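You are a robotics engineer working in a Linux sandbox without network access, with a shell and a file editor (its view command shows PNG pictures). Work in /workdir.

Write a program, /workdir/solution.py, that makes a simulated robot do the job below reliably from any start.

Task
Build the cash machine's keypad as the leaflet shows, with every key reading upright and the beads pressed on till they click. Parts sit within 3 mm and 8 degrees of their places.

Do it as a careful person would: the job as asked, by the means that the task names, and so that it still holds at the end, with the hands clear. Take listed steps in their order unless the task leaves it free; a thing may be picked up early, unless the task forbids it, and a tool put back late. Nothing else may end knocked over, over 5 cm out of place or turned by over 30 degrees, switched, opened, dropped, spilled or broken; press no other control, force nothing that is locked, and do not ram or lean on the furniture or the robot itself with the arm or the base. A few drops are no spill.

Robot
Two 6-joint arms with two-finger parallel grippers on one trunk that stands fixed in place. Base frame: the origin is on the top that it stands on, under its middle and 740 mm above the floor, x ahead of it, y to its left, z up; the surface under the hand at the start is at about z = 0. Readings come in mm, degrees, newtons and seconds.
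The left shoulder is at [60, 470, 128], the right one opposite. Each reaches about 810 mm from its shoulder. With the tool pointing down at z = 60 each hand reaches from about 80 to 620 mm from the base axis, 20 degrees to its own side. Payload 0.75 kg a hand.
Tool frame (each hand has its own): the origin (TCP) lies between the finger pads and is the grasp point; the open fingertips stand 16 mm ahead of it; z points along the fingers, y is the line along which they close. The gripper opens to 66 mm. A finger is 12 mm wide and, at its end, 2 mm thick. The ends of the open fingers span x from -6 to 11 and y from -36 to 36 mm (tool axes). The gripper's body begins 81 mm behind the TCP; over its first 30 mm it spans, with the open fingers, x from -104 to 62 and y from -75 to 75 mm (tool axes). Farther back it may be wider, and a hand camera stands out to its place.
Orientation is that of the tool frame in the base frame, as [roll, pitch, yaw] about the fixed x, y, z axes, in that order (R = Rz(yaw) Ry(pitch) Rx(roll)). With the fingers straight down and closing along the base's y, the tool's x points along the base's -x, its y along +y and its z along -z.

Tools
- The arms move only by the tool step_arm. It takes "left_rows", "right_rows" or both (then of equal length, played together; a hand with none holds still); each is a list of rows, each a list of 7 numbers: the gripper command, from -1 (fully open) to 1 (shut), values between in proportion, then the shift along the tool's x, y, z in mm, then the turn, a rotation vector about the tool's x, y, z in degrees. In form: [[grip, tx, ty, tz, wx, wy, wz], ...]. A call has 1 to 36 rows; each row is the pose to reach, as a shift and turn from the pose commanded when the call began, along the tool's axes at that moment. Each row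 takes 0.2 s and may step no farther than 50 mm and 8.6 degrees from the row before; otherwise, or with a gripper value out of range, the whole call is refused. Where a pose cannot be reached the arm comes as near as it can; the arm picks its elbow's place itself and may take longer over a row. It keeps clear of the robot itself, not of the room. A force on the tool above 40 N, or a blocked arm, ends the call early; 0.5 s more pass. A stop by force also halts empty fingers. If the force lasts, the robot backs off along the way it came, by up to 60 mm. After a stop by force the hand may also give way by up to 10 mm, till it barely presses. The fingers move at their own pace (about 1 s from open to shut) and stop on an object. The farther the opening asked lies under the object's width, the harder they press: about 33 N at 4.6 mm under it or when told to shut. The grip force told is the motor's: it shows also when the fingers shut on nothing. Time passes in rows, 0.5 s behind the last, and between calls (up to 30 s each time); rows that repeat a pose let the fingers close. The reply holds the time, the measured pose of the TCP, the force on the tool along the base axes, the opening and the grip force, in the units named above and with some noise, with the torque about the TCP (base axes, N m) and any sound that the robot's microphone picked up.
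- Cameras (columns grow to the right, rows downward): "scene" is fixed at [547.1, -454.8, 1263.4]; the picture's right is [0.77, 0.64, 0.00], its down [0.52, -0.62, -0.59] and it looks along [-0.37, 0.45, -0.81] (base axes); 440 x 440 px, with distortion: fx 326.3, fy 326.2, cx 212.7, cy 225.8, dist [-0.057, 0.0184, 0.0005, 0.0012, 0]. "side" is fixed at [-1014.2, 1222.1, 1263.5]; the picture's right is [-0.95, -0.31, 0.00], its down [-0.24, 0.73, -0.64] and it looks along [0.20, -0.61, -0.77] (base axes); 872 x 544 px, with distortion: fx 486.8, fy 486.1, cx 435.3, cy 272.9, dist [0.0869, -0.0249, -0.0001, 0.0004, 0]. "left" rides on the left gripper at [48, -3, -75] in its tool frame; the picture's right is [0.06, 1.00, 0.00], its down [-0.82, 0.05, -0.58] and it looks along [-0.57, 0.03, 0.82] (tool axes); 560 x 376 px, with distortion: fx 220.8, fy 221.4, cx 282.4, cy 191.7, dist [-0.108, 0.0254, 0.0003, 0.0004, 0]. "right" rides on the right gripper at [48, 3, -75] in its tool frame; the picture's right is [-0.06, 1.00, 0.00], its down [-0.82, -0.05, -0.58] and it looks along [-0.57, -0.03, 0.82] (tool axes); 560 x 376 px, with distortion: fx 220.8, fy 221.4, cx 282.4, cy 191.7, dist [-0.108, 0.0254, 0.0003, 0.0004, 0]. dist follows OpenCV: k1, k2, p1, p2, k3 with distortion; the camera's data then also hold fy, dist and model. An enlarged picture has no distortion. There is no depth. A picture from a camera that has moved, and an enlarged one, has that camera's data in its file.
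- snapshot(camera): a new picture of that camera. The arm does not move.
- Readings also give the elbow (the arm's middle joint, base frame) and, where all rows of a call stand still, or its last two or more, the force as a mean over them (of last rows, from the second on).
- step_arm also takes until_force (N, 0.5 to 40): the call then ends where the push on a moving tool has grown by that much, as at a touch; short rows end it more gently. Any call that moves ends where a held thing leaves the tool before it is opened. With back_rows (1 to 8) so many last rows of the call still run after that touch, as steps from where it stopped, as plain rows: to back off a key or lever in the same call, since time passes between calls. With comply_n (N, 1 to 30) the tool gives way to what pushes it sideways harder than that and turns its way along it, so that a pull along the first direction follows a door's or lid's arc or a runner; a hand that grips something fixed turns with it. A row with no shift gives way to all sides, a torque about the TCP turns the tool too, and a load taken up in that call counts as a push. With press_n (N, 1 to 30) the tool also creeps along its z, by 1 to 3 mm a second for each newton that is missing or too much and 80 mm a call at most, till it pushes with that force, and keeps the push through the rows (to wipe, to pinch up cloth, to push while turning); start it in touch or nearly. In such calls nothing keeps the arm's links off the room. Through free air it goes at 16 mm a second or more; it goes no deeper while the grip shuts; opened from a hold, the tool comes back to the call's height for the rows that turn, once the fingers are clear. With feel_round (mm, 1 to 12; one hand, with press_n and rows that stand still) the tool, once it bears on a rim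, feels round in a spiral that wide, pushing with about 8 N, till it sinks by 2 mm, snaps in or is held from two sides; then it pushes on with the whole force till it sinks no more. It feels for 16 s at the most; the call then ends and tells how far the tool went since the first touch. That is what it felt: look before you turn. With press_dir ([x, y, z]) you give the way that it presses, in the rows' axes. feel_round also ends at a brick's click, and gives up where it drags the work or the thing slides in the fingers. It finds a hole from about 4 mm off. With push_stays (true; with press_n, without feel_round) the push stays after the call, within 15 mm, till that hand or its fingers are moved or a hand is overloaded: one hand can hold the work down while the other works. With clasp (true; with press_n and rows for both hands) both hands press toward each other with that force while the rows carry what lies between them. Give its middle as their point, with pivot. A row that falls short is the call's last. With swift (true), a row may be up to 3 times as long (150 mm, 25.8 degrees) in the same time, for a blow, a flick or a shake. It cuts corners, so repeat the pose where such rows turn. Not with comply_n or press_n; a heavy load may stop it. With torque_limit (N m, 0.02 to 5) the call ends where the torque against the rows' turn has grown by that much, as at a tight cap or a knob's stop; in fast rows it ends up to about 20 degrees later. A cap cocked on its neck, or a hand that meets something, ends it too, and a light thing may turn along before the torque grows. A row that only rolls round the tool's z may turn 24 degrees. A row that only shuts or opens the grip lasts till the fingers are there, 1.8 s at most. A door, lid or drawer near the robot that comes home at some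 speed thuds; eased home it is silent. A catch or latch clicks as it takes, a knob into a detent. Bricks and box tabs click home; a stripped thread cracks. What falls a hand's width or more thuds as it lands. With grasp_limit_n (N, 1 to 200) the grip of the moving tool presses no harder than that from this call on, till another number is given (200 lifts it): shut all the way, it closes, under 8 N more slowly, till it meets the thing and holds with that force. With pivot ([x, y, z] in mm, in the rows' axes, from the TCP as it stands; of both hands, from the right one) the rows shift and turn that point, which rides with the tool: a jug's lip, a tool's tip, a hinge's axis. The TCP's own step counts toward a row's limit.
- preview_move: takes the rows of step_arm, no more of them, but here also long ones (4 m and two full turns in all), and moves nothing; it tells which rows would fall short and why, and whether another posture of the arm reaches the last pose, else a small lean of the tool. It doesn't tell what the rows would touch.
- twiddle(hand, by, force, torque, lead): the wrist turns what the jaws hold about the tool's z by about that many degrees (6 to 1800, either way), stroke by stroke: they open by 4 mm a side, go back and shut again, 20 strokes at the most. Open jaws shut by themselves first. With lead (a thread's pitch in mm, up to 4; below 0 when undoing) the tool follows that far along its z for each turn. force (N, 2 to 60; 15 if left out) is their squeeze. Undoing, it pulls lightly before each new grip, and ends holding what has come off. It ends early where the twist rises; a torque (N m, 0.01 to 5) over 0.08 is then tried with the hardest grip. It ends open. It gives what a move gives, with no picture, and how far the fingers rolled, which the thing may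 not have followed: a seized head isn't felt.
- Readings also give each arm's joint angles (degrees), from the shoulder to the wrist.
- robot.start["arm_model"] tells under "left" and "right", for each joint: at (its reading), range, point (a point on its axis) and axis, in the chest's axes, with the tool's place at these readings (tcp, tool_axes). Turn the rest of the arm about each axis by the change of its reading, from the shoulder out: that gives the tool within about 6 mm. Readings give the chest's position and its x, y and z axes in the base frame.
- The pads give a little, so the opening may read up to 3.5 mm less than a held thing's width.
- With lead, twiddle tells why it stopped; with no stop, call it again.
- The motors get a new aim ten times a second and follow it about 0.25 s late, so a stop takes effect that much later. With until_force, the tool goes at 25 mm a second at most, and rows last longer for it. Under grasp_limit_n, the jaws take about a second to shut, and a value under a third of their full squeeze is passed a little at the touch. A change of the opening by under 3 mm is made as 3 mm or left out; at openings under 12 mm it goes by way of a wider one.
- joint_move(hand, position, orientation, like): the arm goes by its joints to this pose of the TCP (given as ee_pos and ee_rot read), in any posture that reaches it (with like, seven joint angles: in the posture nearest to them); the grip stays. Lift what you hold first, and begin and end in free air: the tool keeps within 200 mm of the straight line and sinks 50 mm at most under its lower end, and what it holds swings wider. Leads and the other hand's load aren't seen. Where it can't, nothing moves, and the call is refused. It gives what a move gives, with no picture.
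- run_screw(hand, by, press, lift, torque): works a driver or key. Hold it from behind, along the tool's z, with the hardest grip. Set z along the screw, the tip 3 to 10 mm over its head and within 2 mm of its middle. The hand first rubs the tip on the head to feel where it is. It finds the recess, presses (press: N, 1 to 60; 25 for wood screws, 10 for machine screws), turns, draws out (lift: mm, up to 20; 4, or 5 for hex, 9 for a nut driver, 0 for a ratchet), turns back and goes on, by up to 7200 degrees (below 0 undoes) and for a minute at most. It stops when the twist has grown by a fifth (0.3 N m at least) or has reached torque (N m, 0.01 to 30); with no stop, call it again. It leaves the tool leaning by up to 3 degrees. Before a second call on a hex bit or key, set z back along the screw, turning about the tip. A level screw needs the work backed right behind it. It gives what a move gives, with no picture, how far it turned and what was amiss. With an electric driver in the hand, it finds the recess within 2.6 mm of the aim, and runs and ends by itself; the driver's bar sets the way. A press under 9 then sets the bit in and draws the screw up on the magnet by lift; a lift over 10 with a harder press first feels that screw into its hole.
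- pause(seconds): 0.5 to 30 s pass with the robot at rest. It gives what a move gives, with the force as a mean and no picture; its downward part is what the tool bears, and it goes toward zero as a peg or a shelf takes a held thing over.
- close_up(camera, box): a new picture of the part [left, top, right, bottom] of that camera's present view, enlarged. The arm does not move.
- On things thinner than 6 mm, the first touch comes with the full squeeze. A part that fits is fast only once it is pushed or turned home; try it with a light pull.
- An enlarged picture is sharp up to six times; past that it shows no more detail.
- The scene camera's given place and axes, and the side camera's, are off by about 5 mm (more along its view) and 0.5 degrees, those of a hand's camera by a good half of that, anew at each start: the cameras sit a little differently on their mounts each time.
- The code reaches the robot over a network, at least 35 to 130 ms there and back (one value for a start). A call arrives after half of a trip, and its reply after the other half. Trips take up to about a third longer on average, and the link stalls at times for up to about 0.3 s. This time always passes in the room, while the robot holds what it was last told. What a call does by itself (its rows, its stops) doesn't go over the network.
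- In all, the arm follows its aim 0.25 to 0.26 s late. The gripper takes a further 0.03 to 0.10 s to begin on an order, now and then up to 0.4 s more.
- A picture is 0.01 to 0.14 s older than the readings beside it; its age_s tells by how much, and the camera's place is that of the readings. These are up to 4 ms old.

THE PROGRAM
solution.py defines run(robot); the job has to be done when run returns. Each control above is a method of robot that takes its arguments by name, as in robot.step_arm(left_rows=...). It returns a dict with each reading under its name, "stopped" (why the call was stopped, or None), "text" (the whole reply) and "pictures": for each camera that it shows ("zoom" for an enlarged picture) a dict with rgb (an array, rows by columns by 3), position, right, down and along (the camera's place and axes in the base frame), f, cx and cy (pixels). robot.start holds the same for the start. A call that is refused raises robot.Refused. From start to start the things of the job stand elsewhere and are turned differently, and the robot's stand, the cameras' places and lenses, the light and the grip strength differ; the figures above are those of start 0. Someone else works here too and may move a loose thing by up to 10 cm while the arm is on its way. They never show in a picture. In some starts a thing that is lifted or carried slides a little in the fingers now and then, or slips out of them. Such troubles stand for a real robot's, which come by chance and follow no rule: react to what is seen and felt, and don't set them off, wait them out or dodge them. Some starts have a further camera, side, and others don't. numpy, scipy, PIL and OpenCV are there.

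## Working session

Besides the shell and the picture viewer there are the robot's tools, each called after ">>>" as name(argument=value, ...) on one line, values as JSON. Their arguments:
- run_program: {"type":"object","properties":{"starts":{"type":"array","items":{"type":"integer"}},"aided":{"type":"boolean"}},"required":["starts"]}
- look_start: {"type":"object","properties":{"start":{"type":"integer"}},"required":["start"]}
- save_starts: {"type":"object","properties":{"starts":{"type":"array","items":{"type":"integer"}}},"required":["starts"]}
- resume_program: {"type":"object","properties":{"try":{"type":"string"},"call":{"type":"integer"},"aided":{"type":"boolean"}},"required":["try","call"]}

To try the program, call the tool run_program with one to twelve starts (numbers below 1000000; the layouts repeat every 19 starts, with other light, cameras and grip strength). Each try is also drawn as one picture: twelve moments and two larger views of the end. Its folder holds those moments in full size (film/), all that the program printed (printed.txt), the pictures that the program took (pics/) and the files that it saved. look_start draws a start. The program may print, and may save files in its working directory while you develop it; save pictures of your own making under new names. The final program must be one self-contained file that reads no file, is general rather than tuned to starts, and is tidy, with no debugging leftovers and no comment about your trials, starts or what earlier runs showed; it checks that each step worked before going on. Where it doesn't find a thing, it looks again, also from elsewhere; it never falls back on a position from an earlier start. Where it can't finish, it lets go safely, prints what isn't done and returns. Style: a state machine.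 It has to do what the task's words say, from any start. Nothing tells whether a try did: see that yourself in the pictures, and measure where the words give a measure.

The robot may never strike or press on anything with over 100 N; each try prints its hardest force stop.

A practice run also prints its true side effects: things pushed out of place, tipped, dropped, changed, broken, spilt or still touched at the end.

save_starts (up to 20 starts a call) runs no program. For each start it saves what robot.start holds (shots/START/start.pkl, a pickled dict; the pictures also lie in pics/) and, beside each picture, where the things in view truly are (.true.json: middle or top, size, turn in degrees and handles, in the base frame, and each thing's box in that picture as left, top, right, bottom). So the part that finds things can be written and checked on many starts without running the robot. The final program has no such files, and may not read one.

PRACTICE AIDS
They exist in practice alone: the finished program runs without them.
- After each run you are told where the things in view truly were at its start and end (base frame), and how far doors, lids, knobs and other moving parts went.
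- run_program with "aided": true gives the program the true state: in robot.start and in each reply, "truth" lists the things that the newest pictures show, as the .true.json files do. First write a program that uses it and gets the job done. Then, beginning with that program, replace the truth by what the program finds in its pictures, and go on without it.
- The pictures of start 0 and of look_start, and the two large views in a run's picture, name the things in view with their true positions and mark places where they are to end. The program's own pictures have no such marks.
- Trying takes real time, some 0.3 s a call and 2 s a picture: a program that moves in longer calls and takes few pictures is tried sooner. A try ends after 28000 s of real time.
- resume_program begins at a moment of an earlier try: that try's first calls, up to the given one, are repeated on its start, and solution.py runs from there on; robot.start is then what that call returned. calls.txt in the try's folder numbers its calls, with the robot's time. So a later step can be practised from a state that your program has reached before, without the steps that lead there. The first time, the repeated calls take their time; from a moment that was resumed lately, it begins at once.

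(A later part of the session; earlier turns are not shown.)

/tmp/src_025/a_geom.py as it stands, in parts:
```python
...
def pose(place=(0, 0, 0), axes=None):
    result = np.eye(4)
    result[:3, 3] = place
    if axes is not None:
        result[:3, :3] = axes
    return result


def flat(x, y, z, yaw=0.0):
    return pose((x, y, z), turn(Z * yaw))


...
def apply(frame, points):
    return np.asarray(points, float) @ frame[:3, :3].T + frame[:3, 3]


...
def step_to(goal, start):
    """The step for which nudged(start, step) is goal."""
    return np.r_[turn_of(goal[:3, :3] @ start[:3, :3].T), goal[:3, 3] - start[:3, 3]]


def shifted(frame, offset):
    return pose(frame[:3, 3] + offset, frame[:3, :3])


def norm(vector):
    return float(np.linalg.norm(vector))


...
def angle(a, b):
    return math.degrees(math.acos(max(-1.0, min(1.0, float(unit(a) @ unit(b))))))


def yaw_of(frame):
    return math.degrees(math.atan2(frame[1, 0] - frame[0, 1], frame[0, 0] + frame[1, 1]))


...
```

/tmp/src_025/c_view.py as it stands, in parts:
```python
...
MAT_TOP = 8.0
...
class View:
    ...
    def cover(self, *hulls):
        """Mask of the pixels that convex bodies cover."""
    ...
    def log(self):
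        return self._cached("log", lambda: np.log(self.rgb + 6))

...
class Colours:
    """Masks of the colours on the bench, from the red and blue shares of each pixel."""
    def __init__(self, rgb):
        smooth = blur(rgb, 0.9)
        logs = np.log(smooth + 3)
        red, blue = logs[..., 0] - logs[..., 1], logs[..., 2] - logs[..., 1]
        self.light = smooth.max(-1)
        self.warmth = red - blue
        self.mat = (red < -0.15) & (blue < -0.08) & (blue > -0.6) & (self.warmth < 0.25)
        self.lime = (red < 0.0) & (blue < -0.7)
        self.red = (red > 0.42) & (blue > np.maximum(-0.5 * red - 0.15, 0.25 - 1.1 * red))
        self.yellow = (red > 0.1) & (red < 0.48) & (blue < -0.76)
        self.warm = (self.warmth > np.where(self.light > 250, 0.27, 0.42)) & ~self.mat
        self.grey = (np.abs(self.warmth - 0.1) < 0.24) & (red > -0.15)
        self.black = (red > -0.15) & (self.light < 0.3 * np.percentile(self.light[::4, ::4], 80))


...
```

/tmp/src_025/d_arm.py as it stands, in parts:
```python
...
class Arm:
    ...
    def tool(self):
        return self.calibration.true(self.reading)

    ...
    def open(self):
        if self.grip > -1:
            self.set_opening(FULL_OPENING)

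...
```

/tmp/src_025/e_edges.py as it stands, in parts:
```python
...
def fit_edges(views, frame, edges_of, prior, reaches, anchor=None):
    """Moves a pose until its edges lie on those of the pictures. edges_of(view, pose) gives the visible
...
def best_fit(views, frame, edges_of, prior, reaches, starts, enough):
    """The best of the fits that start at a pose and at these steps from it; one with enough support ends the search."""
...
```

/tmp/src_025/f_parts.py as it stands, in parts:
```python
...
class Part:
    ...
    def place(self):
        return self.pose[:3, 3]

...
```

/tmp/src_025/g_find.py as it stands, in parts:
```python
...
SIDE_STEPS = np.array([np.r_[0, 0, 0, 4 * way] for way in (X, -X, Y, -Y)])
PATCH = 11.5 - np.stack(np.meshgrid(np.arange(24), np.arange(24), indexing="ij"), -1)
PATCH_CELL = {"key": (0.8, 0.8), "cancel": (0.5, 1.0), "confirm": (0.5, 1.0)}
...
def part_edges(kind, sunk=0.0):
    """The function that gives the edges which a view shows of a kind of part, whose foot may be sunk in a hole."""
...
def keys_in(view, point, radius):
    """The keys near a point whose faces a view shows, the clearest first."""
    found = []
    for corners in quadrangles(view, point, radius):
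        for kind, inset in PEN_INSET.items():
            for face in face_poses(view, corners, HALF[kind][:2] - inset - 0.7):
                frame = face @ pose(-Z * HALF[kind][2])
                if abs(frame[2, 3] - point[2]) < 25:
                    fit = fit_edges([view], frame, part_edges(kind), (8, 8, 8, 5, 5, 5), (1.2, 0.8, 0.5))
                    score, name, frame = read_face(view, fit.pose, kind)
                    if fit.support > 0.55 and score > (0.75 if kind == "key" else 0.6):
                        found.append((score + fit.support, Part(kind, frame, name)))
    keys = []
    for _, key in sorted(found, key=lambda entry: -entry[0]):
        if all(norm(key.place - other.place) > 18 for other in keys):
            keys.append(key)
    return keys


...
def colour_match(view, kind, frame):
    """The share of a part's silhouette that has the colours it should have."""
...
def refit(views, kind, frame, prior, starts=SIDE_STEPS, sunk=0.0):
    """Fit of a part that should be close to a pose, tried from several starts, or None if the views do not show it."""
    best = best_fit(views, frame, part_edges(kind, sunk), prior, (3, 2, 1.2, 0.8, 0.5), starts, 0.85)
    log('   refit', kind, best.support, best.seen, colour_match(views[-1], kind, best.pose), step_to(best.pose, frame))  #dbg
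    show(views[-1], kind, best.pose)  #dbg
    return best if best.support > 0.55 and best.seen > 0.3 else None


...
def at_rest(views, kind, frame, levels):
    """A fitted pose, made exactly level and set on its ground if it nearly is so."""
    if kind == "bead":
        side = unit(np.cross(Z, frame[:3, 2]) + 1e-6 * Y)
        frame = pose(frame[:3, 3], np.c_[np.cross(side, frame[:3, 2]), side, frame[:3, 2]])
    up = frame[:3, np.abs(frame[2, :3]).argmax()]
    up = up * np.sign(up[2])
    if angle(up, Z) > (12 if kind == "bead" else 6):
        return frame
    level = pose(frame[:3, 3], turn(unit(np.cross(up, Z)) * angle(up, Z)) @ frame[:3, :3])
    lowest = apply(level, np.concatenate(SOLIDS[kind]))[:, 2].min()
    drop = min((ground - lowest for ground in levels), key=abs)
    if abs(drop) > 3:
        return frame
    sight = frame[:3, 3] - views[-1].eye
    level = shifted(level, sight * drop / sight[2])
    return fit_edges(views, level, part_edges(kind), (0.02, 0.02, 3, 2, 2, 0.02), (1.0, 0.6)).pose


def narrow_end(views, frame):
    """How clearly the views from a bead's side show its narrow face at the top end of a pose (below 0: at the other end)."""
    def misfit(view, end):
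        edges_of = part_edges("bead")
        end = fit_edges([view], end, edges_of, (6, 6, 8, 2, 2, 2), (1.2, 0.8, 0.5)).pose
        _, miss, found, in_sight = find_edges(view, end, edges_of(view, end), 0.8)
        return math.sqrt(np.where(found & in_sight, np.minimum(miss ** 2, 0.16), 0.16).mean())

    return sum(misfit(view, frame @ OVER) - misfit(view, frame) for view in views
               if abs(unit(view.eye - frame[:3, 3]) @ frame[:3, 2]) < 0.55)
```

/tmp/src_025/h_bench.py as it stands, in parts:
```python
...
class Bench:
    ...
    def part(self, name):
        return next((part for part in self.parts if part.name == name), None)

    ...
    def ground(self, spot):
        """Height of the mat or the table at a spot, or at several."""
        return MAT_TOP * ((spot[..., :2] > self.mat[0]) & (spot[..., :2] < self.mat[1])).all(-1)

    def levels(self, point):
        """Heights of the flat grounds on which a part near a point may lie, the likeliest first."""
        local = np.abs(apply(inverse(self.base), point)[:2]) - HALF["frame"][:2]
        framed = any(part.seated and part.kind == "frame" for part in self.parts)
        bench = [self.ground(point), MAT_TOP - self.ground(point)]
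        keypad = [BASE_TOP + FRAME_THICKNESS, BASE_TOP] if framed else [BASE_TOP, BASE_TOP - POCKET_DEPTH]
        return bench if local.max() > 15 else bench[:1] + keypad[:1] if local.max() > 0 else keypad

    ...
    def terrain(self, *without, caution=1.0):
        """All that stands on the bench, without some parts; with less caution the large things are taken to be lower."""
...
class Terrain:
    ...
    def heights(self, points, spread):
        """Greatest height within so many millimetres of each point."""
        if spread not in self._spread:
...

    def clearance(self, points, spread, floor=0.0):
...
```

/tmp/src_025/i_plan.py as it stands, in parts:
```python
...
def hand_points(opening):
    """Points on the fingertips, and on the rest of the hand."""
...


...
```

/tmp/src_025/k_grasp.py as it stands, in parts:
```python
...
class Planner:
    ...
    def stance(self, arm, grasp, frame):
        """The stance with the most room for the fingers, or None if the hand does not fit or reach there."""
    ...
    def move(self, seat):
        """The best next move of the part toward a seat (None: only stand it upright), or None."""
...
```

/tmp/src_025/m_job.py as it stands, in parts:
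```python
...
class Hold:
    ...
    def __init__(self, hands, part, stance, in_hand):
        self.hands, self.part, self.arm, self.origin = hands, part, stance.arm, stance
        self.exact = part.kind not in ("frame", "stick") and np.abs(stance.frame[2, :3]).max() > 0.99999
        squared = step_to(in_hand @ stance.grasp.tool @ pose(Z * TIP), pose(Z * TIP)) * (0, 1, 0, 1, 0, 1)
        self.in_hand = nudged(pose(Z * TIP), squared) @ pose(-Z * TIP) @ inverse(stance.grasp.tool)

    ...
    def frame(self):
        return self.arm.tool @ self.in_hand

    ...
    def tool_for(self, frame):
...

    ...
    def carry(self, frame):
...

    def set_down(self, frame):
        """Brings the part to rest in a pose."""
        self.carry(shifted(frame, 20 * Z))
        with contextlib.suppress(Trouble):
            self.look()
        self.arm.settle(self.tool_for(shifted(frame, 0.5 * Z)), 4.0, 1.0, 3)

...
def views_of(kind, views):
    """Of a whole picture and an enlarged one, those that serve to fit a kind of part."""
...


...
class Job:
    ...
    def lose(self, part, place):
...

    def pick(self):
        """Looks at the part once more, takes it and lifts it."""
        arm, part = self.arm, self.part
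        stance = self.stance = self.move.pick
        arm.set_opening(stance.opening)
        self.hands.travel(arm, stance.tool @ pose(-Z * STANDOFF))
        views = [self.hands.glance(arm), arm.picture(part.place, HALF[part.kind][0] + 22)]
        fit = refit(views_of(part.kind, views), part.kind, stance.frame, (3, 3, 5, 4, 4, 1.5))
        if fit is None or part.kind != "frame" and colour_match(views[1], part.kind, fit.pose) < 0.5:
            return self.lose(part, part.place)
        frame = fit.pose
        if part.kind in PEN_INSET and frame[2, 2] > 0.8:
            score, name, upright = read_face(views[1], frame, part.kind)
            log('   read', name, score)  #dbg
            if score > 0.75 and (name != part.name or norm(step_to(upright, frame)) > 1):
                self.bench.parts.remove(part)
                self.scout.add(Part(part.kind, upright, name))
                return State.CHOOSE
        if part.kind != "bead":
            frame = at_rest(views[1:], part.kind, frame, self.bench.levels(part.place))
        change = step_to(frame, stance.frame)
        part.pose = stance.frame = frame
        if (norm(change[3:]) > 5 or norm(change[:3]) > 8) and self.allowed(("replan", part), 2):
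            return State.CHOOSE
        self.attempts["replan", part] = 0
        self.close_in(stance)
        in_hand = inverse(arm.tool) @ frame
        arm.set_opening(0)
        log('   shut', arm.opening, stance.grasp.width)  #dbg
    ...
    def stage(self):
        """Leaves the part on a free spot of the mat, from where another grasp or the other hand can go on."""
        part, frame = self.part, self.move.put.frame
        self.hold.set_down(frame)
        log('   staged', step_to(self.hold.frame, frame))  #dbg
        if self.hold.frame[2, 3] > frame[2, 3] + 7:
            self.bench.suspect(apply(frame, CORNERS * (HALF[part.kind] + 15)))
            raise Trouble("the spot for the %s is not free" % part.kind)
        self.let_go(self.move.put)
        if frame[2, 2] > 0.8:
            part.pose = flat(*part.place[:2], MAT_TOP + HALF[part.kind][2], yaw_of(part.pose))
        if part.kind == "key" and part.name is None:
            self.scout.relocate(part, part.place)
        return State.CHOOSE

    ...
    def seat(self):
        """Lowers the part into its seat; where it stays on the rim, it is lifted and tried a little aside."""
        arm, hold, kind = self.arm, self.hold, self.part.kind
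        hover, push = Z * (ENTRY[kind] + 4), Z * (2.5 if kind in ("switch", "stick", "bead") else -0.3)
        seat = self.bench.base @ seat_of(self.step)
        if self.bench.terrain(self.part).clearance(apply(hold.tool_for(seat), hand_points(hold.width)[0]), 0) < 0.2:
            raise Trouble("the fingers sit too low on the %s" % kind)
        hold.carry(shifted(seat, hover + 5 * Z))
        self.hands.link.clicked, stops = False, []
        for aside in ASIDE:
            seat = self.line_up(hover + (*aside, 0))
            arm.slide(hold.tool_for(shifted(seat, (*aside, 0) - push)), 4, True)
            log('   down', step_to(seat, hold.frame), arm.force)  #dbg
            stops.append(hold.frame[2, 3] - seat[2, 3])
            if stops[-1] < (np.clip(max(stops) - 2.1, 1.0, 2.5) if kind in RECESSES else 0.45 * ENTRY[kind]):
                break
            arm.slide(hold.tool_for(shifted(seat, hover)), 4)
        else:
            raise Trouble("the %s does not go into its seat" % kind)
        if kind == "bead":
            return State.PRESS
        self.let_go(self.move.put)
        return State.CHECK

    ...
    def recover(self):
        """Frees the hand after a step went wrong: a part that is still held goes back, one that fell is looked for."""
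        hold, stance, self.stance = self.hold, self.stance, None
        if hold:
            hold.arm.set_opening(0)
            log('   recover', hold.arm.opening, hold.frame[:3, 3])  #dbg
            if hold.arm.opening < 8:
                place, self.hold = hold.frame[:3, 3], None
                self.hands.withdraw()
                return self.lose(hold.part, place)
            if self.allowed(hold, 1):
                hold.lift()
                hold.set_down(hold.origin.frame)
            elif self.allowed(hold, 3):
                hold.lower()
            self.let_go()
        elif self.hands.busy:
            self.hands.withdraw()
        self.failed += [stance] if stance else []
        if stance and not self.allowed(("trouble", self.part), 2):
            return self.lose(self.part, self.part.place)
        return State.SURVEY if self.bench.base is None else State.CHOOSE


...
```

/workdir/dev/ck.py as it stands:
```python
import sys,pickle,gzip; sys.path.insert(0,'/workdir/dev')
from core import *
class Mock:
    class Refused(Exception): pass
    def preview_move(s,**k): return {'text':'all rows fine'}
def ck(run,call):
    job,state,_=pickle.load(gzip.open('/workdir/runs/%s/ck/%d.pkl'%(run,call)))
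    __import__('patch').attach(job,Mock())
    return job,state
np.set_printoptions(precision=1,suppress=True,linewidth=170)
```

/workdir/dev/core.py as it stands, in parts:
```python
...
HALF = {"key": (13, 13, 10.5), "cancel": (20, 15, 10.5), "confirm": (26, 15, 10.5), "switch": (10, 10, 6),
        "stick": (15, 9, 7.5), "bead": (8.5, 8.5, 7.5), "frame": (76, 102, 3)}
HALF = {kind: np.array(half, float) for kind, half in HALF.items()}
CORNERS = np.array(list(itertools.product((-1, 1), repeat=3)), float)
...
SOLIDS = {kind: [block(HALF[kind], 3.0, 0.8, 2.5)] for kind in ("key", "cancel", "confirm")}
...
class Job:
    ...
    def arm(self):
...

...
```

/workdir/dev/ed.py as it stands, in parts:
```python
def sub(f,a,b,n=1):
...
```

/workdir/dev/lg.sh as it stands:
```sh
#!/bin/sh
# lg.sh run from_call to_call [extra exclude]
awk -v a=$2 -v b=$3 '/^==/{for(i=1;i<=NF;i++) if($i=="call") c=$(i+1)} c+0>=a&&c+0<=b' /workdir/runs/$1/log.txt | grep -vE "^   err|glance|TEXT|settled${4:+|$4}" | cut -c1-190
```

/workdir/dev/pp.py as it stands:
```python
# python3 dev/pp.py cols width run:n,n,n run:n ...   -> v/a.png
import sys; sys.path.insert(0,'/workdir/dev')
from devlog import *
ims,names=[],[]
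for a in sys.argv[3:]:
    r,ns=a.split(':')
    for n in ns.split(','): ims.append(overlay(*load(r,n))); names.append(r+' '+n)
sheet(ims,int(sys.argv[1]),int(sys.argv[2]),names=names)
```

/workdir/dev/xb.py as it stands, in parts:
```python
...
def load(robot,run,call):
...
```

View /workdir/v/a.png

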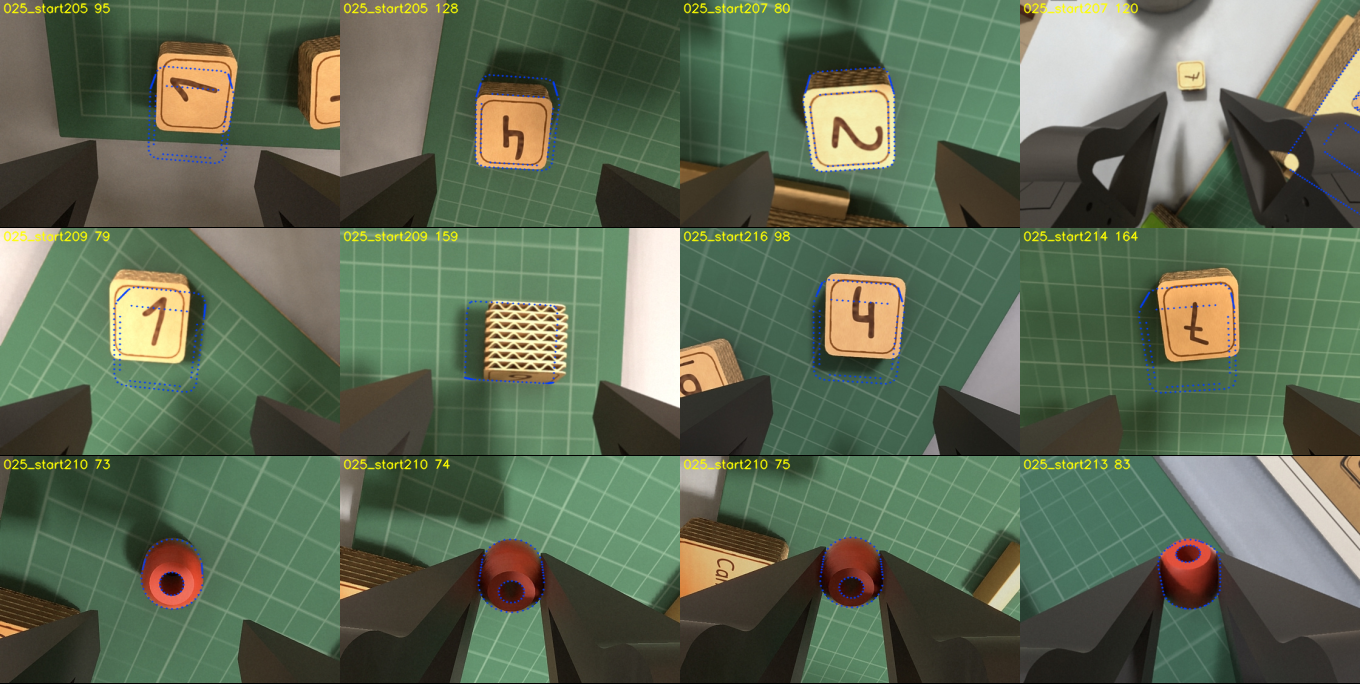

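```bash
cd /workdir; python3 - <<'EOF'
import re,glob,numpy as np,collections
np.set_printoptions(precision=1,suppress=True,linewidth=170)
H=collections.defaultdict(list); P=collections.defaultdict(list); C=collections.defaultdict(list); Dn=collections.defaultdict(list)
for fn in sorted(glob.glob('runs/025_*/log.txt')):
    L=[l.rstrip() for l in open(fn) if not re.match(r'   err|   TEXT|      pic|   settled|   glance|   plate',l)]
    v=lambda l:np.array(l[l.index('[')+1:l.index(']')].split(),float)
    for i,l in enumerate(L):
        if l.startswith('   shut') and 'in hand' in ''.join(L[i+1:i+4]):
            k=L[i+1].split()[1]; h=next(x for x in L[i+1:i+4] if 'in hand' in x); H[k].append(v(h))
        if l.startswith('== PICK'):
            r=next(x for x in L[i+1:] if 'refit' in x); P[r.split()[1]].append(np.r_[float(r.split()[2]),float(r.split()[4]),v(r)])
        if l.startswith('CHECK'): C[l.split()[1] if not l.split()[1].isdigit() else 'key'].append(v(l))
for k in H: a=np.array(H[k]); print('hand',k,len(a),'mean',a.mean(0),'sd',a.std(0),'max',np.abs(a).max(0))
for k in P: a=np.array(P[k]); print('pick',k,len(a),'med',np.median(a,0)*([100,100]+[1]*6),'90%',np.percentile(np.abs(a[:,2:]),90,0))
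for k in C: a=np.array(C[k]); print('check',k,len(a),'mean',a.mean(0),'sd',a.std(0),'max',np.abs(a).max(0))
EOF
sed -n 575,582p runs/025_start213/log.txt | cut -c1-150; grep -h "pushed" runs/025*/log.txt | awk '{print $2,$5,$6}' | tr '\n' ';'; grep -A12 "== DIAGNOSE" runs/025_start206/log.txt | grep -vE "err|glance|TEXT" | cut -c1-140
```

```text
hand switch 17 mean [-0.3 -0.8 -0.1 -0.  -0.1  0.1] sd [0.6 2.7 0.2 0.8 0.1 1.4] max [1.5 9.8 0.5 2.5 0.4 3.3]
hand stick 22 mean [-0.2  0.6  0.1 -0.5 -0.1  0.2] sd [0.5 0.9 0.5 0.8 0.1 0.8] max [1.  2.4 1.2 2.9 0.3 1.6]
hand frame 12 mean [-0.  -0.3  0.  -0.2 -0.   0.2] sd [0.1 0.1 0.1 0.3 0.1 0.5] max [0.2 0.6 0.2 0.8 0.2 1. ]
hand bead 52 mean [ 0.   0.7 -0.  -0.  -0.  -0.3] sd [0.5 2.4 0.2 0.8 0.1 1.2] max [ 1.5 10.9  1.1  2.7  0.3  4.9]
hand key 138 mean [ 0.   0.1 -0.  -0.  -0.  -0.1] sd [0.4 0.3 0.3 0.5 0.1 0.7] max [1.7 1.7 1.2 1.5 0.4 4.2]
hand confirm 12 mean [ 0.1 -0.2  0.1  0.  -0.   0.2] sd [0.4 0.3 0.3 0.5 0.1 0.4] max [0.7 0.7 0.6 1.  0.2 0.8]
hand cancel 18 mean [-0.2  0.2 -0.1  0.1 -0.  -0.2] sd [0.5 0.8 0.2 0.4 0.1 0.6] max [1.3 2.2 0.6 0.9 0.2 1.9]
pick switch 22 med [90.  96.  -0.2 -0.2 -0.1  0.   0.1 -0.6] 90% [7.8 4.  1.  1.  2.  3.3]
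pick stick 26 med [100.   98.   -0.1   0.2  -0.1  -0.1  -0.2   0.4] 90% [2.9 1.6 0.2 1.8 1.6 1.4]
pick frame 12 med [87.  77.   0.1  0.1  0.   0.1  0.   0.5] 90% [0.3 0.5 0.1 0.8 0.6 1.4]
pick bead 56 med [94.  89.5  0.1  0.2  0.1 -0.2 -0.1  0.4] 90% [6.7 1.6 2.5 0.6 1.9 1. ]
pick key 175 med [100.   99.    0.    0.    0.    0.    0.    0.6] 90% [2.  2.8 0.6 1.9 1.2 1.4]
pick confirm 12 med [98.  99.   0.1  0.1 -0.1 -0.1 -0.2  0.7] 90% [1.2 1.4 0.3 0.3 0.4 0.9]
pick cancel 18 med [100.  100.    0.    0.1   0.1   0.    0.    0.6] 90% [1.  1.9 0.6 0.6 0.6 1.1]
check switch 20 mean [ 3.  -0.1 -0.2  0.2  0.3 -0.1] sd [5.  0.9 0.4 0.4 0.9 0.8] max [13.5  1.8  1.2  0.8  1.8  1.4]
check stick 12 mean [-0.5  0.4  0.  -0.1  0.  -0.1] sd [1.  0.4 0.2 0.4 0.4 0.3] max [3.6 0.8 0.3 0.8 0.7 0.9]
check frame 12 mean [ 0.1 -0.   0.1  0.3  0.4  0.3] sd [0.  0.  0.1 0.5 0.5 0.1] max [0.1 0.1 0.2 1.2 1.2 0.4]
check bead 39 mean [-0.8 -0.5 -0.   0.3 -0.5  0.2] sd [1.6 1.3 0.9 0.4 0.7 0.9] max [3.4 3.  1.8 1.2 1.7 2.7]
check key 248 mean [ 0.3 -0.   0.   0.2  0.1  0.3] sd [1.5 2.4 0.5 0.9 0.6 0.8] max [ 7.3 14.   5.4  3.2  3.   7.5]
check confirm 25 mean [-0.5  0.2  0.  -0.  -0.2 -0.7] sd [1.1 0.6 0.2 0.7 0.4 0.3] max [4.7 1.8 0.5 2.5 0.9 1.7]
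check cancel 25 mean [-0.3  0.2  0.  -0.   0.1 -0.7] sd [1.  1.1 0.2 0.7 0.4 0.5] max [4.3 3.1 0.5 3.1 1.  2.9]
   refit bead 0.88 1.00 0.91 [-0.1 0.8 -0.2 0.0 0.3 -0.5]
      pic 83 call 410
   in hand [-0.1 -11.4 -0.5 2.7 0.1 1.4]
   err right 0 5 [-3.4 -9.9 -0.1 -3.8 0.1 21.4] [2.6 -1.9 7.6]
   err right 0 3 [-2.8 -10.1 0.3 -1.9 -1.0 20.0] [2.6 -1.8 7.6]
   err right 0 3 [-3.0 -9.8 -0.5 0.2 -1.0 21.4] [3.4 -1.8 8.0]
   staged [1.1 0.5 -1.7 3.7 -1.9 8.7]
TROUBLE the spot for the bead is not free
24 18.7] True;24 19.0] True;24 17.1] True;24 13.5] True;20 16.4] True;24 15.6] True;20 15.5] True;32 26.4] False;24 12.4] True;44 30.8] False;28 17.9] True;24 19.6] True;32 20.3] True;20 18.0] True;20 13.7] True;20 10.8] True;20 15.4] True;20 10.2] True;40 25.5] True;20 15.3] True;20 17.0] True;20 13.0] True;16 15.9] True;20 19.8] True;24 18.0] True;20 17.6] True;20 16.4] True;8 8.8] True;24 18.9] True;24 17.3] True;20 17.2] True;20 17.4] True;24 20.0] True;20 17.6] True;24 15.2] True;24 15.0] True;20 15.2] True;20 14.9] True;== DIAGNOSE bead 2 call 285 t 400 cpu 51
   refit bead 0.94 1.00 0.72 [0.3 0.3 0.4 0.3 -0.9 1.3]
      pic 58 call 289
   narrow end 0
== PRESS bead 2 call 289 t 406 cpu 51
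   SOUND ['heard: snap']
--
== DIAGNOSE bead 3 call 338 t 473 cpu 56
   refit bead 0.99 1.00 0.68 [0.9 0.1 -2.2 -0.6 -0.3 1.7]
      pic 67 call 343
   narrow end 0.11
== PRESS bead 3 call 343 t 485 cpu 56
   SOUND ['heard: snap']
   pushed 28 [2.3 3.7 17.9] True [0.1 0.1 0.0 -0.2 -0.1 -1.4]
```

```bash
cd /workdir; ls runs/025_start213/pics | head -5; ls runs/025_start213/pics | wc -l; cd dev; cat > q20.py <<'EOF'
from ck import *
job,st=ck('025_start213',405)
m=job.move; print(m.put.frame[:3,3],m.put.arm.side,m.put.grasp.lean,m.put.gap); print(m.put.tool[:3].round(2).tolist())
print([(p.kind,p.name,p.place.round().tolist()) for p in job.bench.parts if not p.seated and norm(p.place-m.put.frame[:3,3])<200], job.bench.mat, job.bench.base[:3,3])
T=job.bench.terrain(job.part); t=job.hold.tool_for(m.put.frame)
for pts in hand_points(17):
    P=apply(t,pts); c=P[:,2]-T.heights(P,5); i=c.argmin(); print(c.min(),P[i],pts[i])
job2,_=ck('025_start213',413); a=job2.hold.arm; print(a.tool[:3,3],a.q,a.aim,a.force)
EOF
python3 q20.py; grep -n "HAND_BODY" -B1 -A6 ../src/d_arm.py | head -30
```

```text
000_left.json
000_left.png
000_right.json
000_right.png
000_scene.json
624
[ 476.5 -218.1   17.4] right 60.0 7
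[[0.38, 0.87, 0.32, 472.19], [0.66, -0.5, 0.56, -225.58], [0.64, -0.0, -0.77, 27.75]]
[('bead', None, [456.0, -238.0, 17.0])] [[ 216.5 -498.1]
 [ 496.   280.6]] [ 331.5 -108.4   32. ]
4.008993138054851 [ 484.1 -224.6   12. ] [-5.  10.2 16. ]
-12.473656931692592 [ 409.7 -378.7   17.5] [-108.   24. -120.]
[ 474.2 -229.8   35. ] [ 16.7  19.7 122.1  99.7  31.4  55.1] [ 16.9  20.3 122.2  99.7  31.5  53.8] [-11.1  -4.8  19.6]
29-
30:HAND_BODY = np.concatenate([
31-    box_points((-28, -80, -105), (28, 80, -72), 18), box_points((28, -24, -100), (62, 24, -62), 18),
32-    box_points((-108, -24, -135), (-55, 24, -90), 18), box_points((-35, -40, -230), (35, 40, -105), 40)])
33-
34-
35-def finger_mask(view, mount, opening, margin=1.5):
36-    """Pixels of a hand camera that its own fingers hide."""
```

```bash
cd /workdir/dev; cat > q21.py <<'EOF'
from ck import *
import glob,devlog
for r,n in (('025_start207',80),('025_start207',121),('025_start207',120),('025_start209',79)):
    v,k,f=devlog.load(r,n); c=v.colours
    g=c.grey&(c.light>120)&(c.light<250)
    if k=='key':
        m=v.cover(apply(f,CORNERS*(11,11,0)+Z*10.5)); print(r,n,'top',np.median(v.rgb[m],0),'warmth %.2f'%np.median(c.warmth[m]),'light',np.median(c.light[m]))
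    print('  table',g.sum(),np.median(v.rgb[g],0) if g.any() else '', '%.2f'%np.median(c.warmth[g]) if g.any() else '')
for d in sorted(glob.glob('/workdir/runs/025_start*')):
    out=[]
    for fn in sorted(glob.glob(d+'/pics/*_left.png')+glob.glob(d+'/pics/*_right.png'))[4:20]:
        c=Colours(cv2.imread(fn)[...,::-1].astype(np.float32)); g=c.grey&(c.light>120)&(c.light<250)
        out.append((np.median(c.warmth[g]) if g.sum()>500 else np.nan,((c.light>250)&(c.warmth<0.27)&(c.warmth>0.13)).mean()*100))
    o=np.array(out); print(d[-3:],'L %.2f R %.2f'%(np.nanmedian(o[:8,0]),np.nanmedian(o[8:,0])),'max %.2f'%np.nanmax(o[:,0]),'pale%% %.1f'%o[:,1].max())
EOF
python3 q21.py
```

```text
025_start207 80 top [245. 234. 171.] warmth 0.36 light 245.13045
  table 5333 [245. 238. 176.] 0.33
025_start207 121 top [228. 218. 159.] warmth 0.35 light 227.80563
  table 161865 [198. 198. 190.] 0.01
  table 84487 [212. 213. 211.] 0.01
025_start209 79 top [252. 225. 147.] warmth 0.41 light 248.54929
  table 34893 [143. 131. 118.] 0.17
202 L 0.18 R 0.10 max 0.19 pale% 0.8
205 L 0.15 R 0.15 max 0.24 pale% 3.1
206 L 0.14 R 0.20 max 0.22 pale% 3.1
207 L 0.11 R 0.06 max 0.13 pale% 2.1
208 L 0.08 R 0.09 max 0.27 pale% 2.4
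209 L 0.13 R 0.12 max 0.15 pale% 2.5
210 L 0.10 R 0.10 max 0.25 pale% 2.9
212 L 0.13 R 0.14 max 0.28 pale% 0.0
213 L 0.13 R -0.01 max 0.27 pale% 0.6
214 L 0.13 R 0.14 max 0.18 pale% 8.3
215 L 0.14 R 0.11 max 0.28 pale% 0.7
216 L 0.10 R 0.11 max 0.26 pale% 1.1
```

```bash
cd /workdir; cat > /tmp/e3.py <<'EOF'
from ed import sub
sub('c_view.py','np.where(self.light > 250, 0.27, 0.42)','np.interp(self.light, (190, 245), (0.42, 0.27))')
sub('g_find.py','''        if all(norm(key.place - other.place) > 18 for other in keys):
''','''        if all(key.name != other.name and angle(key.place - view.eye, other.place - view.eye) > 4 for other in keys):
''')
sub('g_find.py','''    """A fitted pose, made exactly level and set on its ground if it nearly is so."""
''','''    """A fitted pose, made exactly level and set on a ground if it nearly is so, or if the views agree better with that."""
''')
sub('g_find.py','''    if angle(up, Z) > (12 if kind == "bead" else 6):
        return frame
''','''    if angle(up, Z) > 15:
        return frame
''')
sub('g_find.py','''    drop = min((ground - lowest for ground in levels), key=abs)
    if abs(drop) > 3:
        return frame
    sight = frame[:3, 3] - views[-1].eye
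    level = shifted(level, sight * drop / sight[2])
    return fit_edges(views, level, part_edges(kind), (0.02, 0.02, 3, 2, 2, 0.02), (1.0, 0.6)).pose
''','''    edges_of, sight = part_edges(kind), frame[:3, 3] - views[-1].eye
    options = [(fit_edges(views, frame, edges_of, (0.02,) * 6, (0.6,)).support, frame)]
    for drop in np.subtract(levels, lowest):
        fit = best_fit(views, shifted(level, sight * drop / sight[2]), edges_of, RESTING, (1.5, 1.0, 0.6), SIDE_STEPS / 2, 0.85)
        options.append((fit.support + (abs(drop) < 3 and angle(up, Z) < (12 if kind == "bead" else 6)), fit.pose))
    return max(options, key=lambda option: option[0])[1]


def is_level(kind, frame):
    return np.abs(frame[2, :3]).max() > 0.99999 or kind == "bead" and abs(frame[2, 2]) < 0.005
''')
sub('g_find.py','''PATCH = 11.5''','''RESTING = (0.02, 0.02, 5, 4, 4, 0.02)
PATCH = 11.5''')
sub('h_bench.py','''        bench = [self.ground(point), MAT_TOP - self.ground(point)]
''','''        bench = list(dict.fromkeys(self.ground(point + np.r_[[0 * Z], 50 * CORNERS])))
''')
sub('m_job.py','''np.abs(stance.frame[2, :3]).max() > 0.99999''','''is_level(part.kind, stance.frame)''')
sub('m_job.py','''        fit = refit(views_of(part.kind, views), part.kind, stance.frame, (3, 3, 5, 4, 4, 1.5))
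        if fit is None or part.kind != "frame" and colour_match(views[1], part.kind, fit.pose) < 0.5:
            return self.lose(part, part.place)
        frame = fit.pose
''','''        frame = fit_lying(views_of(part.kind, views), part.kind, stance.frame, self.bench.levels(part.place))
        if frame is None:
            return self.lose(part, part.place)
''')
sub('m_job.py','''        if part.kind != "bead":
            frame = at_rest(views[1:], part.kind, frame, self.bench.levels(part.place))
''','')
sub('g_find.py','''def narrow_end(''','''def fit_lying(views, kind, frame, levels):
    """The pose of a loose part that should be close to a given one, or None. One that lay level likely still does."""
    fit = refit(views, kind, frame, RESTING) if is_level(kind, frame) else None
    if fit is None or fit.support < 0.8:
        free = refit(views, kind, frame, (3, 3, 5, 4, 4, 1.5))
        if free and (fit is None or free.support > fit.support + 0.08):
            fit = free
    if fit is None or fit.support < 0.9 and kind != "frame" and colour_match(views[-1], kind, fit.pose) < 0.5:
        return None
    return fit.pose if kind == "bead" or is_level(kind, fit.pose) else at_rest(views, kind, fit.pose, levels)


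def narrow_end(''')
sub('m_job.py','''        if frame[2, 2] > 0.8:
            part.pose = flat(*part.place[:2], MAT_TOP + HALF[part.kind][2], yaw_of(part.pose))
''','''        if frame[2, 2] > 0.8:
            frame = flat(0, 0, MAT_TOP + HALF[part.kind][2], yaw_of(part.pose))
        part.pose = pose((*part.place[:2], frame[2, 3]), frame[:3, :3])
''')
sub('m_job.py','''    def set_down(self, frame):
        """Brings the part to rest in a pose."""
        self.carry(shifted(frame, 20 * Z))
''','''    def clearances(self, frame):
        """How far the fingertips and the rest of the hand are over the bench when the part has a pose."""
        terrain, tool = self.hands.bench.terrain(self.part), self.tool_for(frame)
        return [terrain.clearance(apply(tool, points), spread) for points, spread in zip(hand_points(self.width), (0, 3))]

    def set_down(self, stance):
        """Brings the part to rest as a stance has it; or tilted, if it has so turned in the fingers that the hand would not fit."""
        frame = stance.frame
        if self.clearances(frame)[1] < 2:
            frame, points = stance.tool @ self.in_hand, np.concatenate(SOLIDS[self.part.kind])
            frame = shifted(frame, Z * (apply(stance.frame, points)[:, 2].min() - apply(frame, points)[:, 2].min()))
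        self.carry(shifted(frame, 20 * Z))
''')
sub('m_job.py','self.hold.set_down(frame)','self.hold.set_down(self.move.put)')
sub('m_job.py','hold.set_down(hold.origin.frame)','hold.set_down(hold.origin)')
sub('m_job.py','''        if self.bench.terrain(self.part).clearance(apply(hold.tool_for(seat), hand_points(hold.width)[0]), 0) < 0.2:''','''        if hold.clearances(seat)[0] < 0.2:''')
EOF
cd dev; PYTHONPATH=. python3 /tmp/e3.py; cd ..; sh dev/build.sh; cd dev; cat > q22.py <<'EOF'
# replays every PICK's first fit offline (enlarged view only)
from ck import *
import glob,devlog,re,collections
S=collections.defaultdict(list)
for d in sorted(glob.glob('/workdir/runs/025_start*')):
    run=d.split('/')[-1]; L=open(d+'/log.txt').read().split('\n')
    for i,l in enumerate(L):
        if not l.startswith('== PICK'): continue
        call=int(l.split('call ')[1].split()[0]); j=next(k for k in range(i,len(L)) if 'refit' in L[k]); n=int(L[j+1].split()[1])
        job,st=ck(run,call)
        if st.name!='PICK' or job.part.kind in('frame',): continue
        v,k,f=devlog.load(run,n); f0=job.move.pick.frame
        g=fit_lying([v],k,f0,job.bench.levels(job.part.place))
        sup=lambda p:fit_edges([v],p,part_edges(k),(.02,)*6,(.5,)).support
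        if g is None: print(run[-3:],call,k,'None','old %.2f'%sup(f)); continue
        e=step_to(g,f); S[k].append(is_level(k,g))
        if norm(e[:3])>4 or norm(e[3:])>2.5: print(run[-3:],call,k,'lvl',is_level(k,f0),is_level(k,g),'new %.2f old %.2f'%(sup(g),sup(f)),'vs plan',step_to(g,f0),'z %.1f'%g[2,3])
print({k:(sum(v),len(v)) for k,v in S.items()})
EOF
time python3 q22.py
```

```text
202 273 bead lvl True True new 1.00 old 1.00 vs plan [ 0.   0.   1.5 -0.2 -0.1  0. ] z 15.5
205 157 switch lvl True True new 0.71 old 0.93 vs plan [-0.   0.   0.7  0.1  2.7 -0. ] z 23.0
205 330 bead lvl True True new 0.94 old 0.93 vs plan [ 0.  -0.   2.9 -0.7 -0.1 -0. ] z 15.5
205 447 key None old 0.36
205 463 key None old 0.50
205 471 key lvl False False new 0.55 old 0.53 vs plan [-2.   1.3  0.9  4.5  0.9 -1. ] z 38.8
205 479 key None old 0.34
205 489 key None old 0.57
205 499 key None old 0.34
205 520 key lvl False True new 1.00 old 0.75 vs plan [  6.3  -2.3  -0.4  -3.8   6.9 -19.2] z 18.5
205 607 key lvl False True new 1.00 old 0.81 vs plan [  0.1   0.4  -0.   -7.8  -3.3 -20.9] z 18.5
206 256 bead lvl True True new 0.94 old 0.97 vs plan [ 0.  -0.   1.1 -0.  -0.   0. ] z 15.5
208 477 key None old 0.48
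209 293 bead lvl True True new 0.99 old 1.00 vs plan [ 0.   0.   2.6 -0.2  0.1  0. ] z 15.5
209 327 bead lvl True True new 0.99 old 0.99 vs plan [ 0.   0.  -1.9  0.   0.1  0. ] z 15.5
209 377 key None old 0.42
209 408 key lvl False True new 0.99 old 0.78 vs plan [ -0.8   0.2   0.3   3.2  -7.5 -21. ] z 18.5
209 460 key None old 0.25
209 850 key lvl True True new 1.00 old 0.89 vs plan [-0.  -0.   0.1  2.   4.1  0. ] z 18.5
210 157 switch lvl True True new 0.98 old 0.79 vs plan [-0.   0.   0.1  0.   0.1 -0. ] z 14.0
210 478 key None old 0.00
212 442 key None old 0.54
213 364 bead lvl True True new 1.00 old 1.00 vs plan [-0.   0.  -1.6  0.1  2.8  0. ] z 15.5
213 387 bead lvl True True new 0.82 old 0.79 vs plan [ 0.   0.   0.1  0.3  1.4 -0. ] z 17.2
214 184 stick lvl False True new 0.92 old 0.89 vs plan [ 0.   0.3 -0.4 -1.1 -1.  -1.5] z 17.0
214 199 stick None old 0.77
214 219 stick lvl True True new 0.95 old 0.98 vs plan [-0.   0.  -0.5  0.1 -0.2 -0. ] z 17.0
214 244 stick None old 0.39
214 481 bead lvl True True new 0.93 old 0.96 vs plan [-0.   0.  -0.1 -0.1 -3.2  0. ] z 15.5
214 736 key None old 0.48
215 262 bead lvl True True new 1.00 old 1.00 vs plan [-0.   0.  -3.7 -0.4 -0.1  0. ] z 15.5
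215 291 bead lvl True True new 0.96 old 1.00 vs plan [ 0.  -0.   2.9 -0.2 -0.2  0. ] z 15.5
216 186 stick lvl True True new 0.94 old 0.94 vs plan [-0.   0.   0.   0.3  0.8 -0. ] z 15.5
216 445 key None old 0.48
216 454 key None old 0.40
{'switch': (np.int64(19), 22), 'stick': (np.int64(22), 24), 'bead': (np.int64(48), 56), 'key': (np.int64(141), 162), 'confirm': (np.int64(9), 12), 'cancel': (np.int64(14), 18)}
real	0m28.847s
user	0m26.796s
sys	0m1.227s
```

```bash
cd /workdir; grep "found switch" runs/025_start205/log.txt; sh dev/lg.sh 025_start205 140 215 | grep -v "plate" | head -50; cd dev; python3 - <<'EOF'
from ck import *
import devlog
ims=[]
for call in (153,157,194):
    job,st=ck('025_start205',call); print(call,st,job.move.pick.frame[:3].round(3).tolist())
EOF
```

```text
  found switch switch [509.0 139.6 9.0] yaw 18.28 tilt 26.99
== CHECK switch call 143 t 210 cpu 24
      pic 21 call 145
   refit switch 0.89 1.00 0.98 [13.5 0.0 -0.3 -0.2 1.2 0.7]
      pic 22 call 145
CHECK switch 0 [13.5 0.0 -0.3 -0.2 1.2 0.7]
      pic 23 call 149
   refit switch 0.97 1.00 0.94 [8.8 1.5 -0.0 -0.3 0.8 1.1]
      pic 24 call 149
CHECK switch 1 [8.8 1.5 -0.0 -0.3 0.8 1.1]
      pic 25 call 153
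   refit switch 0.88 1.00 0.92 [8.5 0.3 -0.1 -0.2 0.8 1.0]
      pic 26 call 153
CHECK switch 2 [8.5 0.3 -0.1 -0.2 0.8 1.0]
== CHOOSE switch call 153 t 225 cpu 25
 move switch right final cost 5.99 lean 0.00 8.51 gaps 5 5 caution 1.00
== PICK switch call 153 t 225 cpu 25
   refit switch 0.80 1.00 0.94 [-5.5 0.9 0.3 -0.3 -1.4 0.4]
      pic 27 call 157
== CHOOSE switch call 157 t 230 cpu 26
 move switch right final cost 4.00 lean 0.00 0.00 gaps 5 5 caution 1.00
== PICK switch call 157 t 230 cpu 26
   refit switch 0.91 1.00 0.93 [4.5 -0.7 0.7 0.2 2.0 -2.5]
      pic 28 call 162
   at grasp [0.3 0.0 -0.0 -0.5 0.2 -0.0]
   shut 18.80 20.00
   refit switch 0.75 1.00 0.83 [0.0 0.2 0.7 0.0 -0.3 0.1]
      pic 29 call 168
   refit switch 0.94 1.00 0.89 [4.1 0.4 -0.1 -0.1 -1.2 -2.5]
      pic 30 call 168
   in hand [0.4 3.8 0.1 -2.5 0.0 2.6]
== SEAT switch call 168 t 246 cpu 26
   refit switch 0.88 1.00 0.87 [0.1 -0.1 0.0 0.0 0.1 0.3]
      pic 31 call 173
   in hand [0.3 3.9 0.1 -2.5 0.0 2.2]
      pic 32 call 173
   miss [-0.1 0.2 -0.0 -2.0 -0.7 -4.7]
   down [-0.2 0.1 0.0 -0.6 -0.8 -1.1] [2.4 3.8 8.0]
   refit switch 0.89 1.00 0.87 [0.1 0.3 -0.1 -0.0 0.0 -0.0]
      pic 33 call 180
   in hand [0.6 4.0 0.2 -2.5 0.1 2.2]
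      pic 34 call 180
   miss [0.1 -0.3 0.1 -0.2 0.3 -0.0]
   down [-0.3 0.1 -0.1 -1.2 -1.3 -1.0] [3.7 4.4 8.1]
== CHECK switch call 183 t 264 cpu 27
      pic 35 call 185
   refit switch 0.91 1.00 0.91 [6.6 -0.4 -0.3 0.7 1.8 1.4]
      pic 36 call 185
CHECK switch 0 [6.6 -0.4 -0.3 0.7 1.8 1.4]
      pic 37 call 190
   refit switch 0.96 1.00 0.93 [11.4 1.8 -0.2 0.5 1.6 1.0]
153 State.PICK [[1.0, 0.003, 0.004, 299.905], [-0.002, 0.989, -0.148, -117.771], [-0.005, 0.148, 0.989, 21.046]]
157 State.PICK [[1.0, 0.012, 0.0, 299.637], [-0.012, 1.0, -0.0, -119.884], [-0.0, 0.0, 1.0, 22.997]]
194 State.PICK [[1.0, 0.007, -0.018, 300.918], [-0.01, 0.987, -0.159, -117.097], [0.017, 0.159, 0.987, 20.879]]
```

```bash
cd /workdir; sh dev/lg.sh 025_start205 120 143 "  pic" | head -24; echo ...; sh dev/lg.sh 025_start205 194 240 "  pic" | grep -E "==|down|CHECK|in hand|miss"; for s in 202 206 207 208 209 210 212 213 214 215 216; do echo $s $(awk '/^== SEAT switch/{p=1} /^== CHOOSE/{p=0} p&&/^   down|^CHECK/' runs/025_start$s/log.txt | sed 's/   down/d/; s/CHECK switch/C/' | cut -d']' -f1 | tr '\n' ' '); done; python3 dev/pp.py 4 340 025_start205:18,19,20,22,24,26,27,28
```

```text
== SEAT switch call 130 t 186 cpu 24
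   refit switch 0.64 1.00 1.00 [-0.3 -0.4 0.2 -0.3 -1.0 -8.2]
   in hand [0.3 -0.6 -0.1 -3.0 0.5 6.9]
   plate 0.97 0.33 [-0.0 -0.1 0.1 -0.3 0.0 -0.0]
   miss [-0.0 0.9 -0.1 -1.2 0.2 5.5]
   down [-0.3 -0.1 0.2 0.5 0.1 5.7] [1.9 -6.7 -2.0]
== CHECK switch call 143 t 210 cpu 24
   plate 0.97 0.37 [-0.1 -0.0 0.1 -0.3 -0.1 0.1]
   refit switch 0.89 1.00 0.98 [13.5 0.0 -0.3 -0.2 1.2 0.7]
CHECK switch 0 [13.5 0.0 -0.3 -0.2 1.2 0.7]
   plate 0.98 0.53 [0.2 -0.2 0.0 -0.3 -0.1 0.1]
   refit switch 0.97 1.00 0.94 [8.8 1.5 -0.0 -0.3 0.8 1.1]
CHECK switch 1 [8.8 1.5 -0.0 -0.3 0.8 1.1]
   plate 0.93 0.52 [0.1 0.2 0.1 -0.1 -0.2 0.2]
   refit switch 0.88 1.00 0.92 [8.5 0.3 -0.1 -0.2 0.8 1.0]
CHECK switch 2 [8.5 0.3 -0.1 -0.2 0.8 1.0]
...
== CHOOSE switch call 194 t 278 cpu 28
== PICK switch call 194 t 278 cpu 28
== CHOOSE switch call 198 t 284 cpu 29
== PICK switch call 198 t 284 cpu 29
== CHOOSE switch call 202 t 290 cpu 30
== PICK switch call 202 t 290 cpu 30
   in hand [-1.4 -9.8 0.1 0.4 -0.4 3.3]
== SEAT switch call 212 t 303 cpu 31
   in hand [-1.5 -9.8 0.0 0.3 -0.4 3.6]
   miss [-0.2 -0.1 0.0 -0.7 -1.0 -5.0]
   down [0.0 -0.0 0.1 0.4 0.2 1.7] [0.4 1.1 -0.7]
== CHECK switch call 223 t 317 cpu 31
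CHECK switch 0 [-1.5 -0.6 -0.1 -0.3 -0.6 -0.8]
== CHOOSE switch call 225 t 317 cpu 32
== PICK stick call 225 t 317 cpu 33
   in hand [0.2 0.7 -0.4 -0.7 0.0 0.9]
== STAGE stick call 237 t 336 cpu 33
   in hand [0.1 -0.1 -0.4 0.0 -0.0 0.4]
202 d [0.0 0.1 0.1 -0.4 -0.1 0.0 C 0 [-4.8 -0.2 -0.5 0.1 -0.8 -0.1 C 1 [0.7 -1.7 0.1 0.3 0.1 -0.6
206 d [-0.3 0.2 -0.2 0.2 -0.6 -2.5 d [-0.1 0.2 0.1 0.1 0.0 -0.1 C 0 [1.5 -0.4 -1.2 0.0 -0.3 -0.5
207 d [-0.4 0.1 0.1 -1.0 -1.5 -0.9 C 0 [2.2 -1.0 -1.2 0.7 0.5 -0.8
208 d [-0.3 0.4 -0.3 -1.0 -1.3 -1.5 d [-0.0 0.0 -0.0 -0.1 0.0 1.6 C 0 [1.9 -0.3 0.1 -0.1 0.7 -0.8
209 d [0.0 0.1 0.1 -0.1 0.1 0.2 C 0 [1.6 -0.0 -0.1 0.2 -0.6 -0.8
210 d [-0.4 0.2 -0.1 -1.1 -1.2 -1.7 d [-0.6 0.2 0.1 -0.5 -1.1 -2.0 d [-0.4 0.2 0.1 -0.4 -0.5 0.9 C 0 [1.9 -0.1 0.1 0.5 0.7 -0.8
212 d [-0.4 0.5 -0.1 -1.4 -1.0 -3.0 d [0.0 0.1 -0.1 -0.4 -0.8 0.3 C 0 [0.3 1.2 0.1 0.3 0.7 -0.6
213 d [-0.3 -0.0 -0.1 -0.7 -0.2 -0.0 C 0 [1.9 -0.3 -0.0 0.5 0.1 -0.9
214 d [-0.3 -0.0 0.1 0.4 -1.1 0.0 C 0 [-2.4 -0.9 -0.3 -0.2 0.3 -0.4
215 d [0.6 0.3 -0.0 -1.6 2.3 -2.6 d [0.2 0.0 0.1 -0.8 1.4 0.6 C 0 [-5.0 0.6 0.2 0.4 -1.6 0.1 C 1 [0.9 -1.2 0.1 0.5 -0.6 -0.5
216 d [-0.3 0.3 -0.0 -0.8 -1.2 -2.0 d [-0.3 0.3 0.2 -1.9 -1.7 -2.1 d [-0.4 0.4 0.3 -1.1 -2.4 -2.0 d [-0.2 0.4 0.1 -2.3 -1.2 -2.4 d [-0.3 0.2 -0.1 1.0 -0.8 -1.9 d [-0.4 0.4 -0.0 -1.8 -2.4 -2.4 d [-0.3 0.2 -0.0 0.2 0.4 0.8 C 0 [2.0 -0.2 0.3 -0.2 -0.0 -0.7
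```

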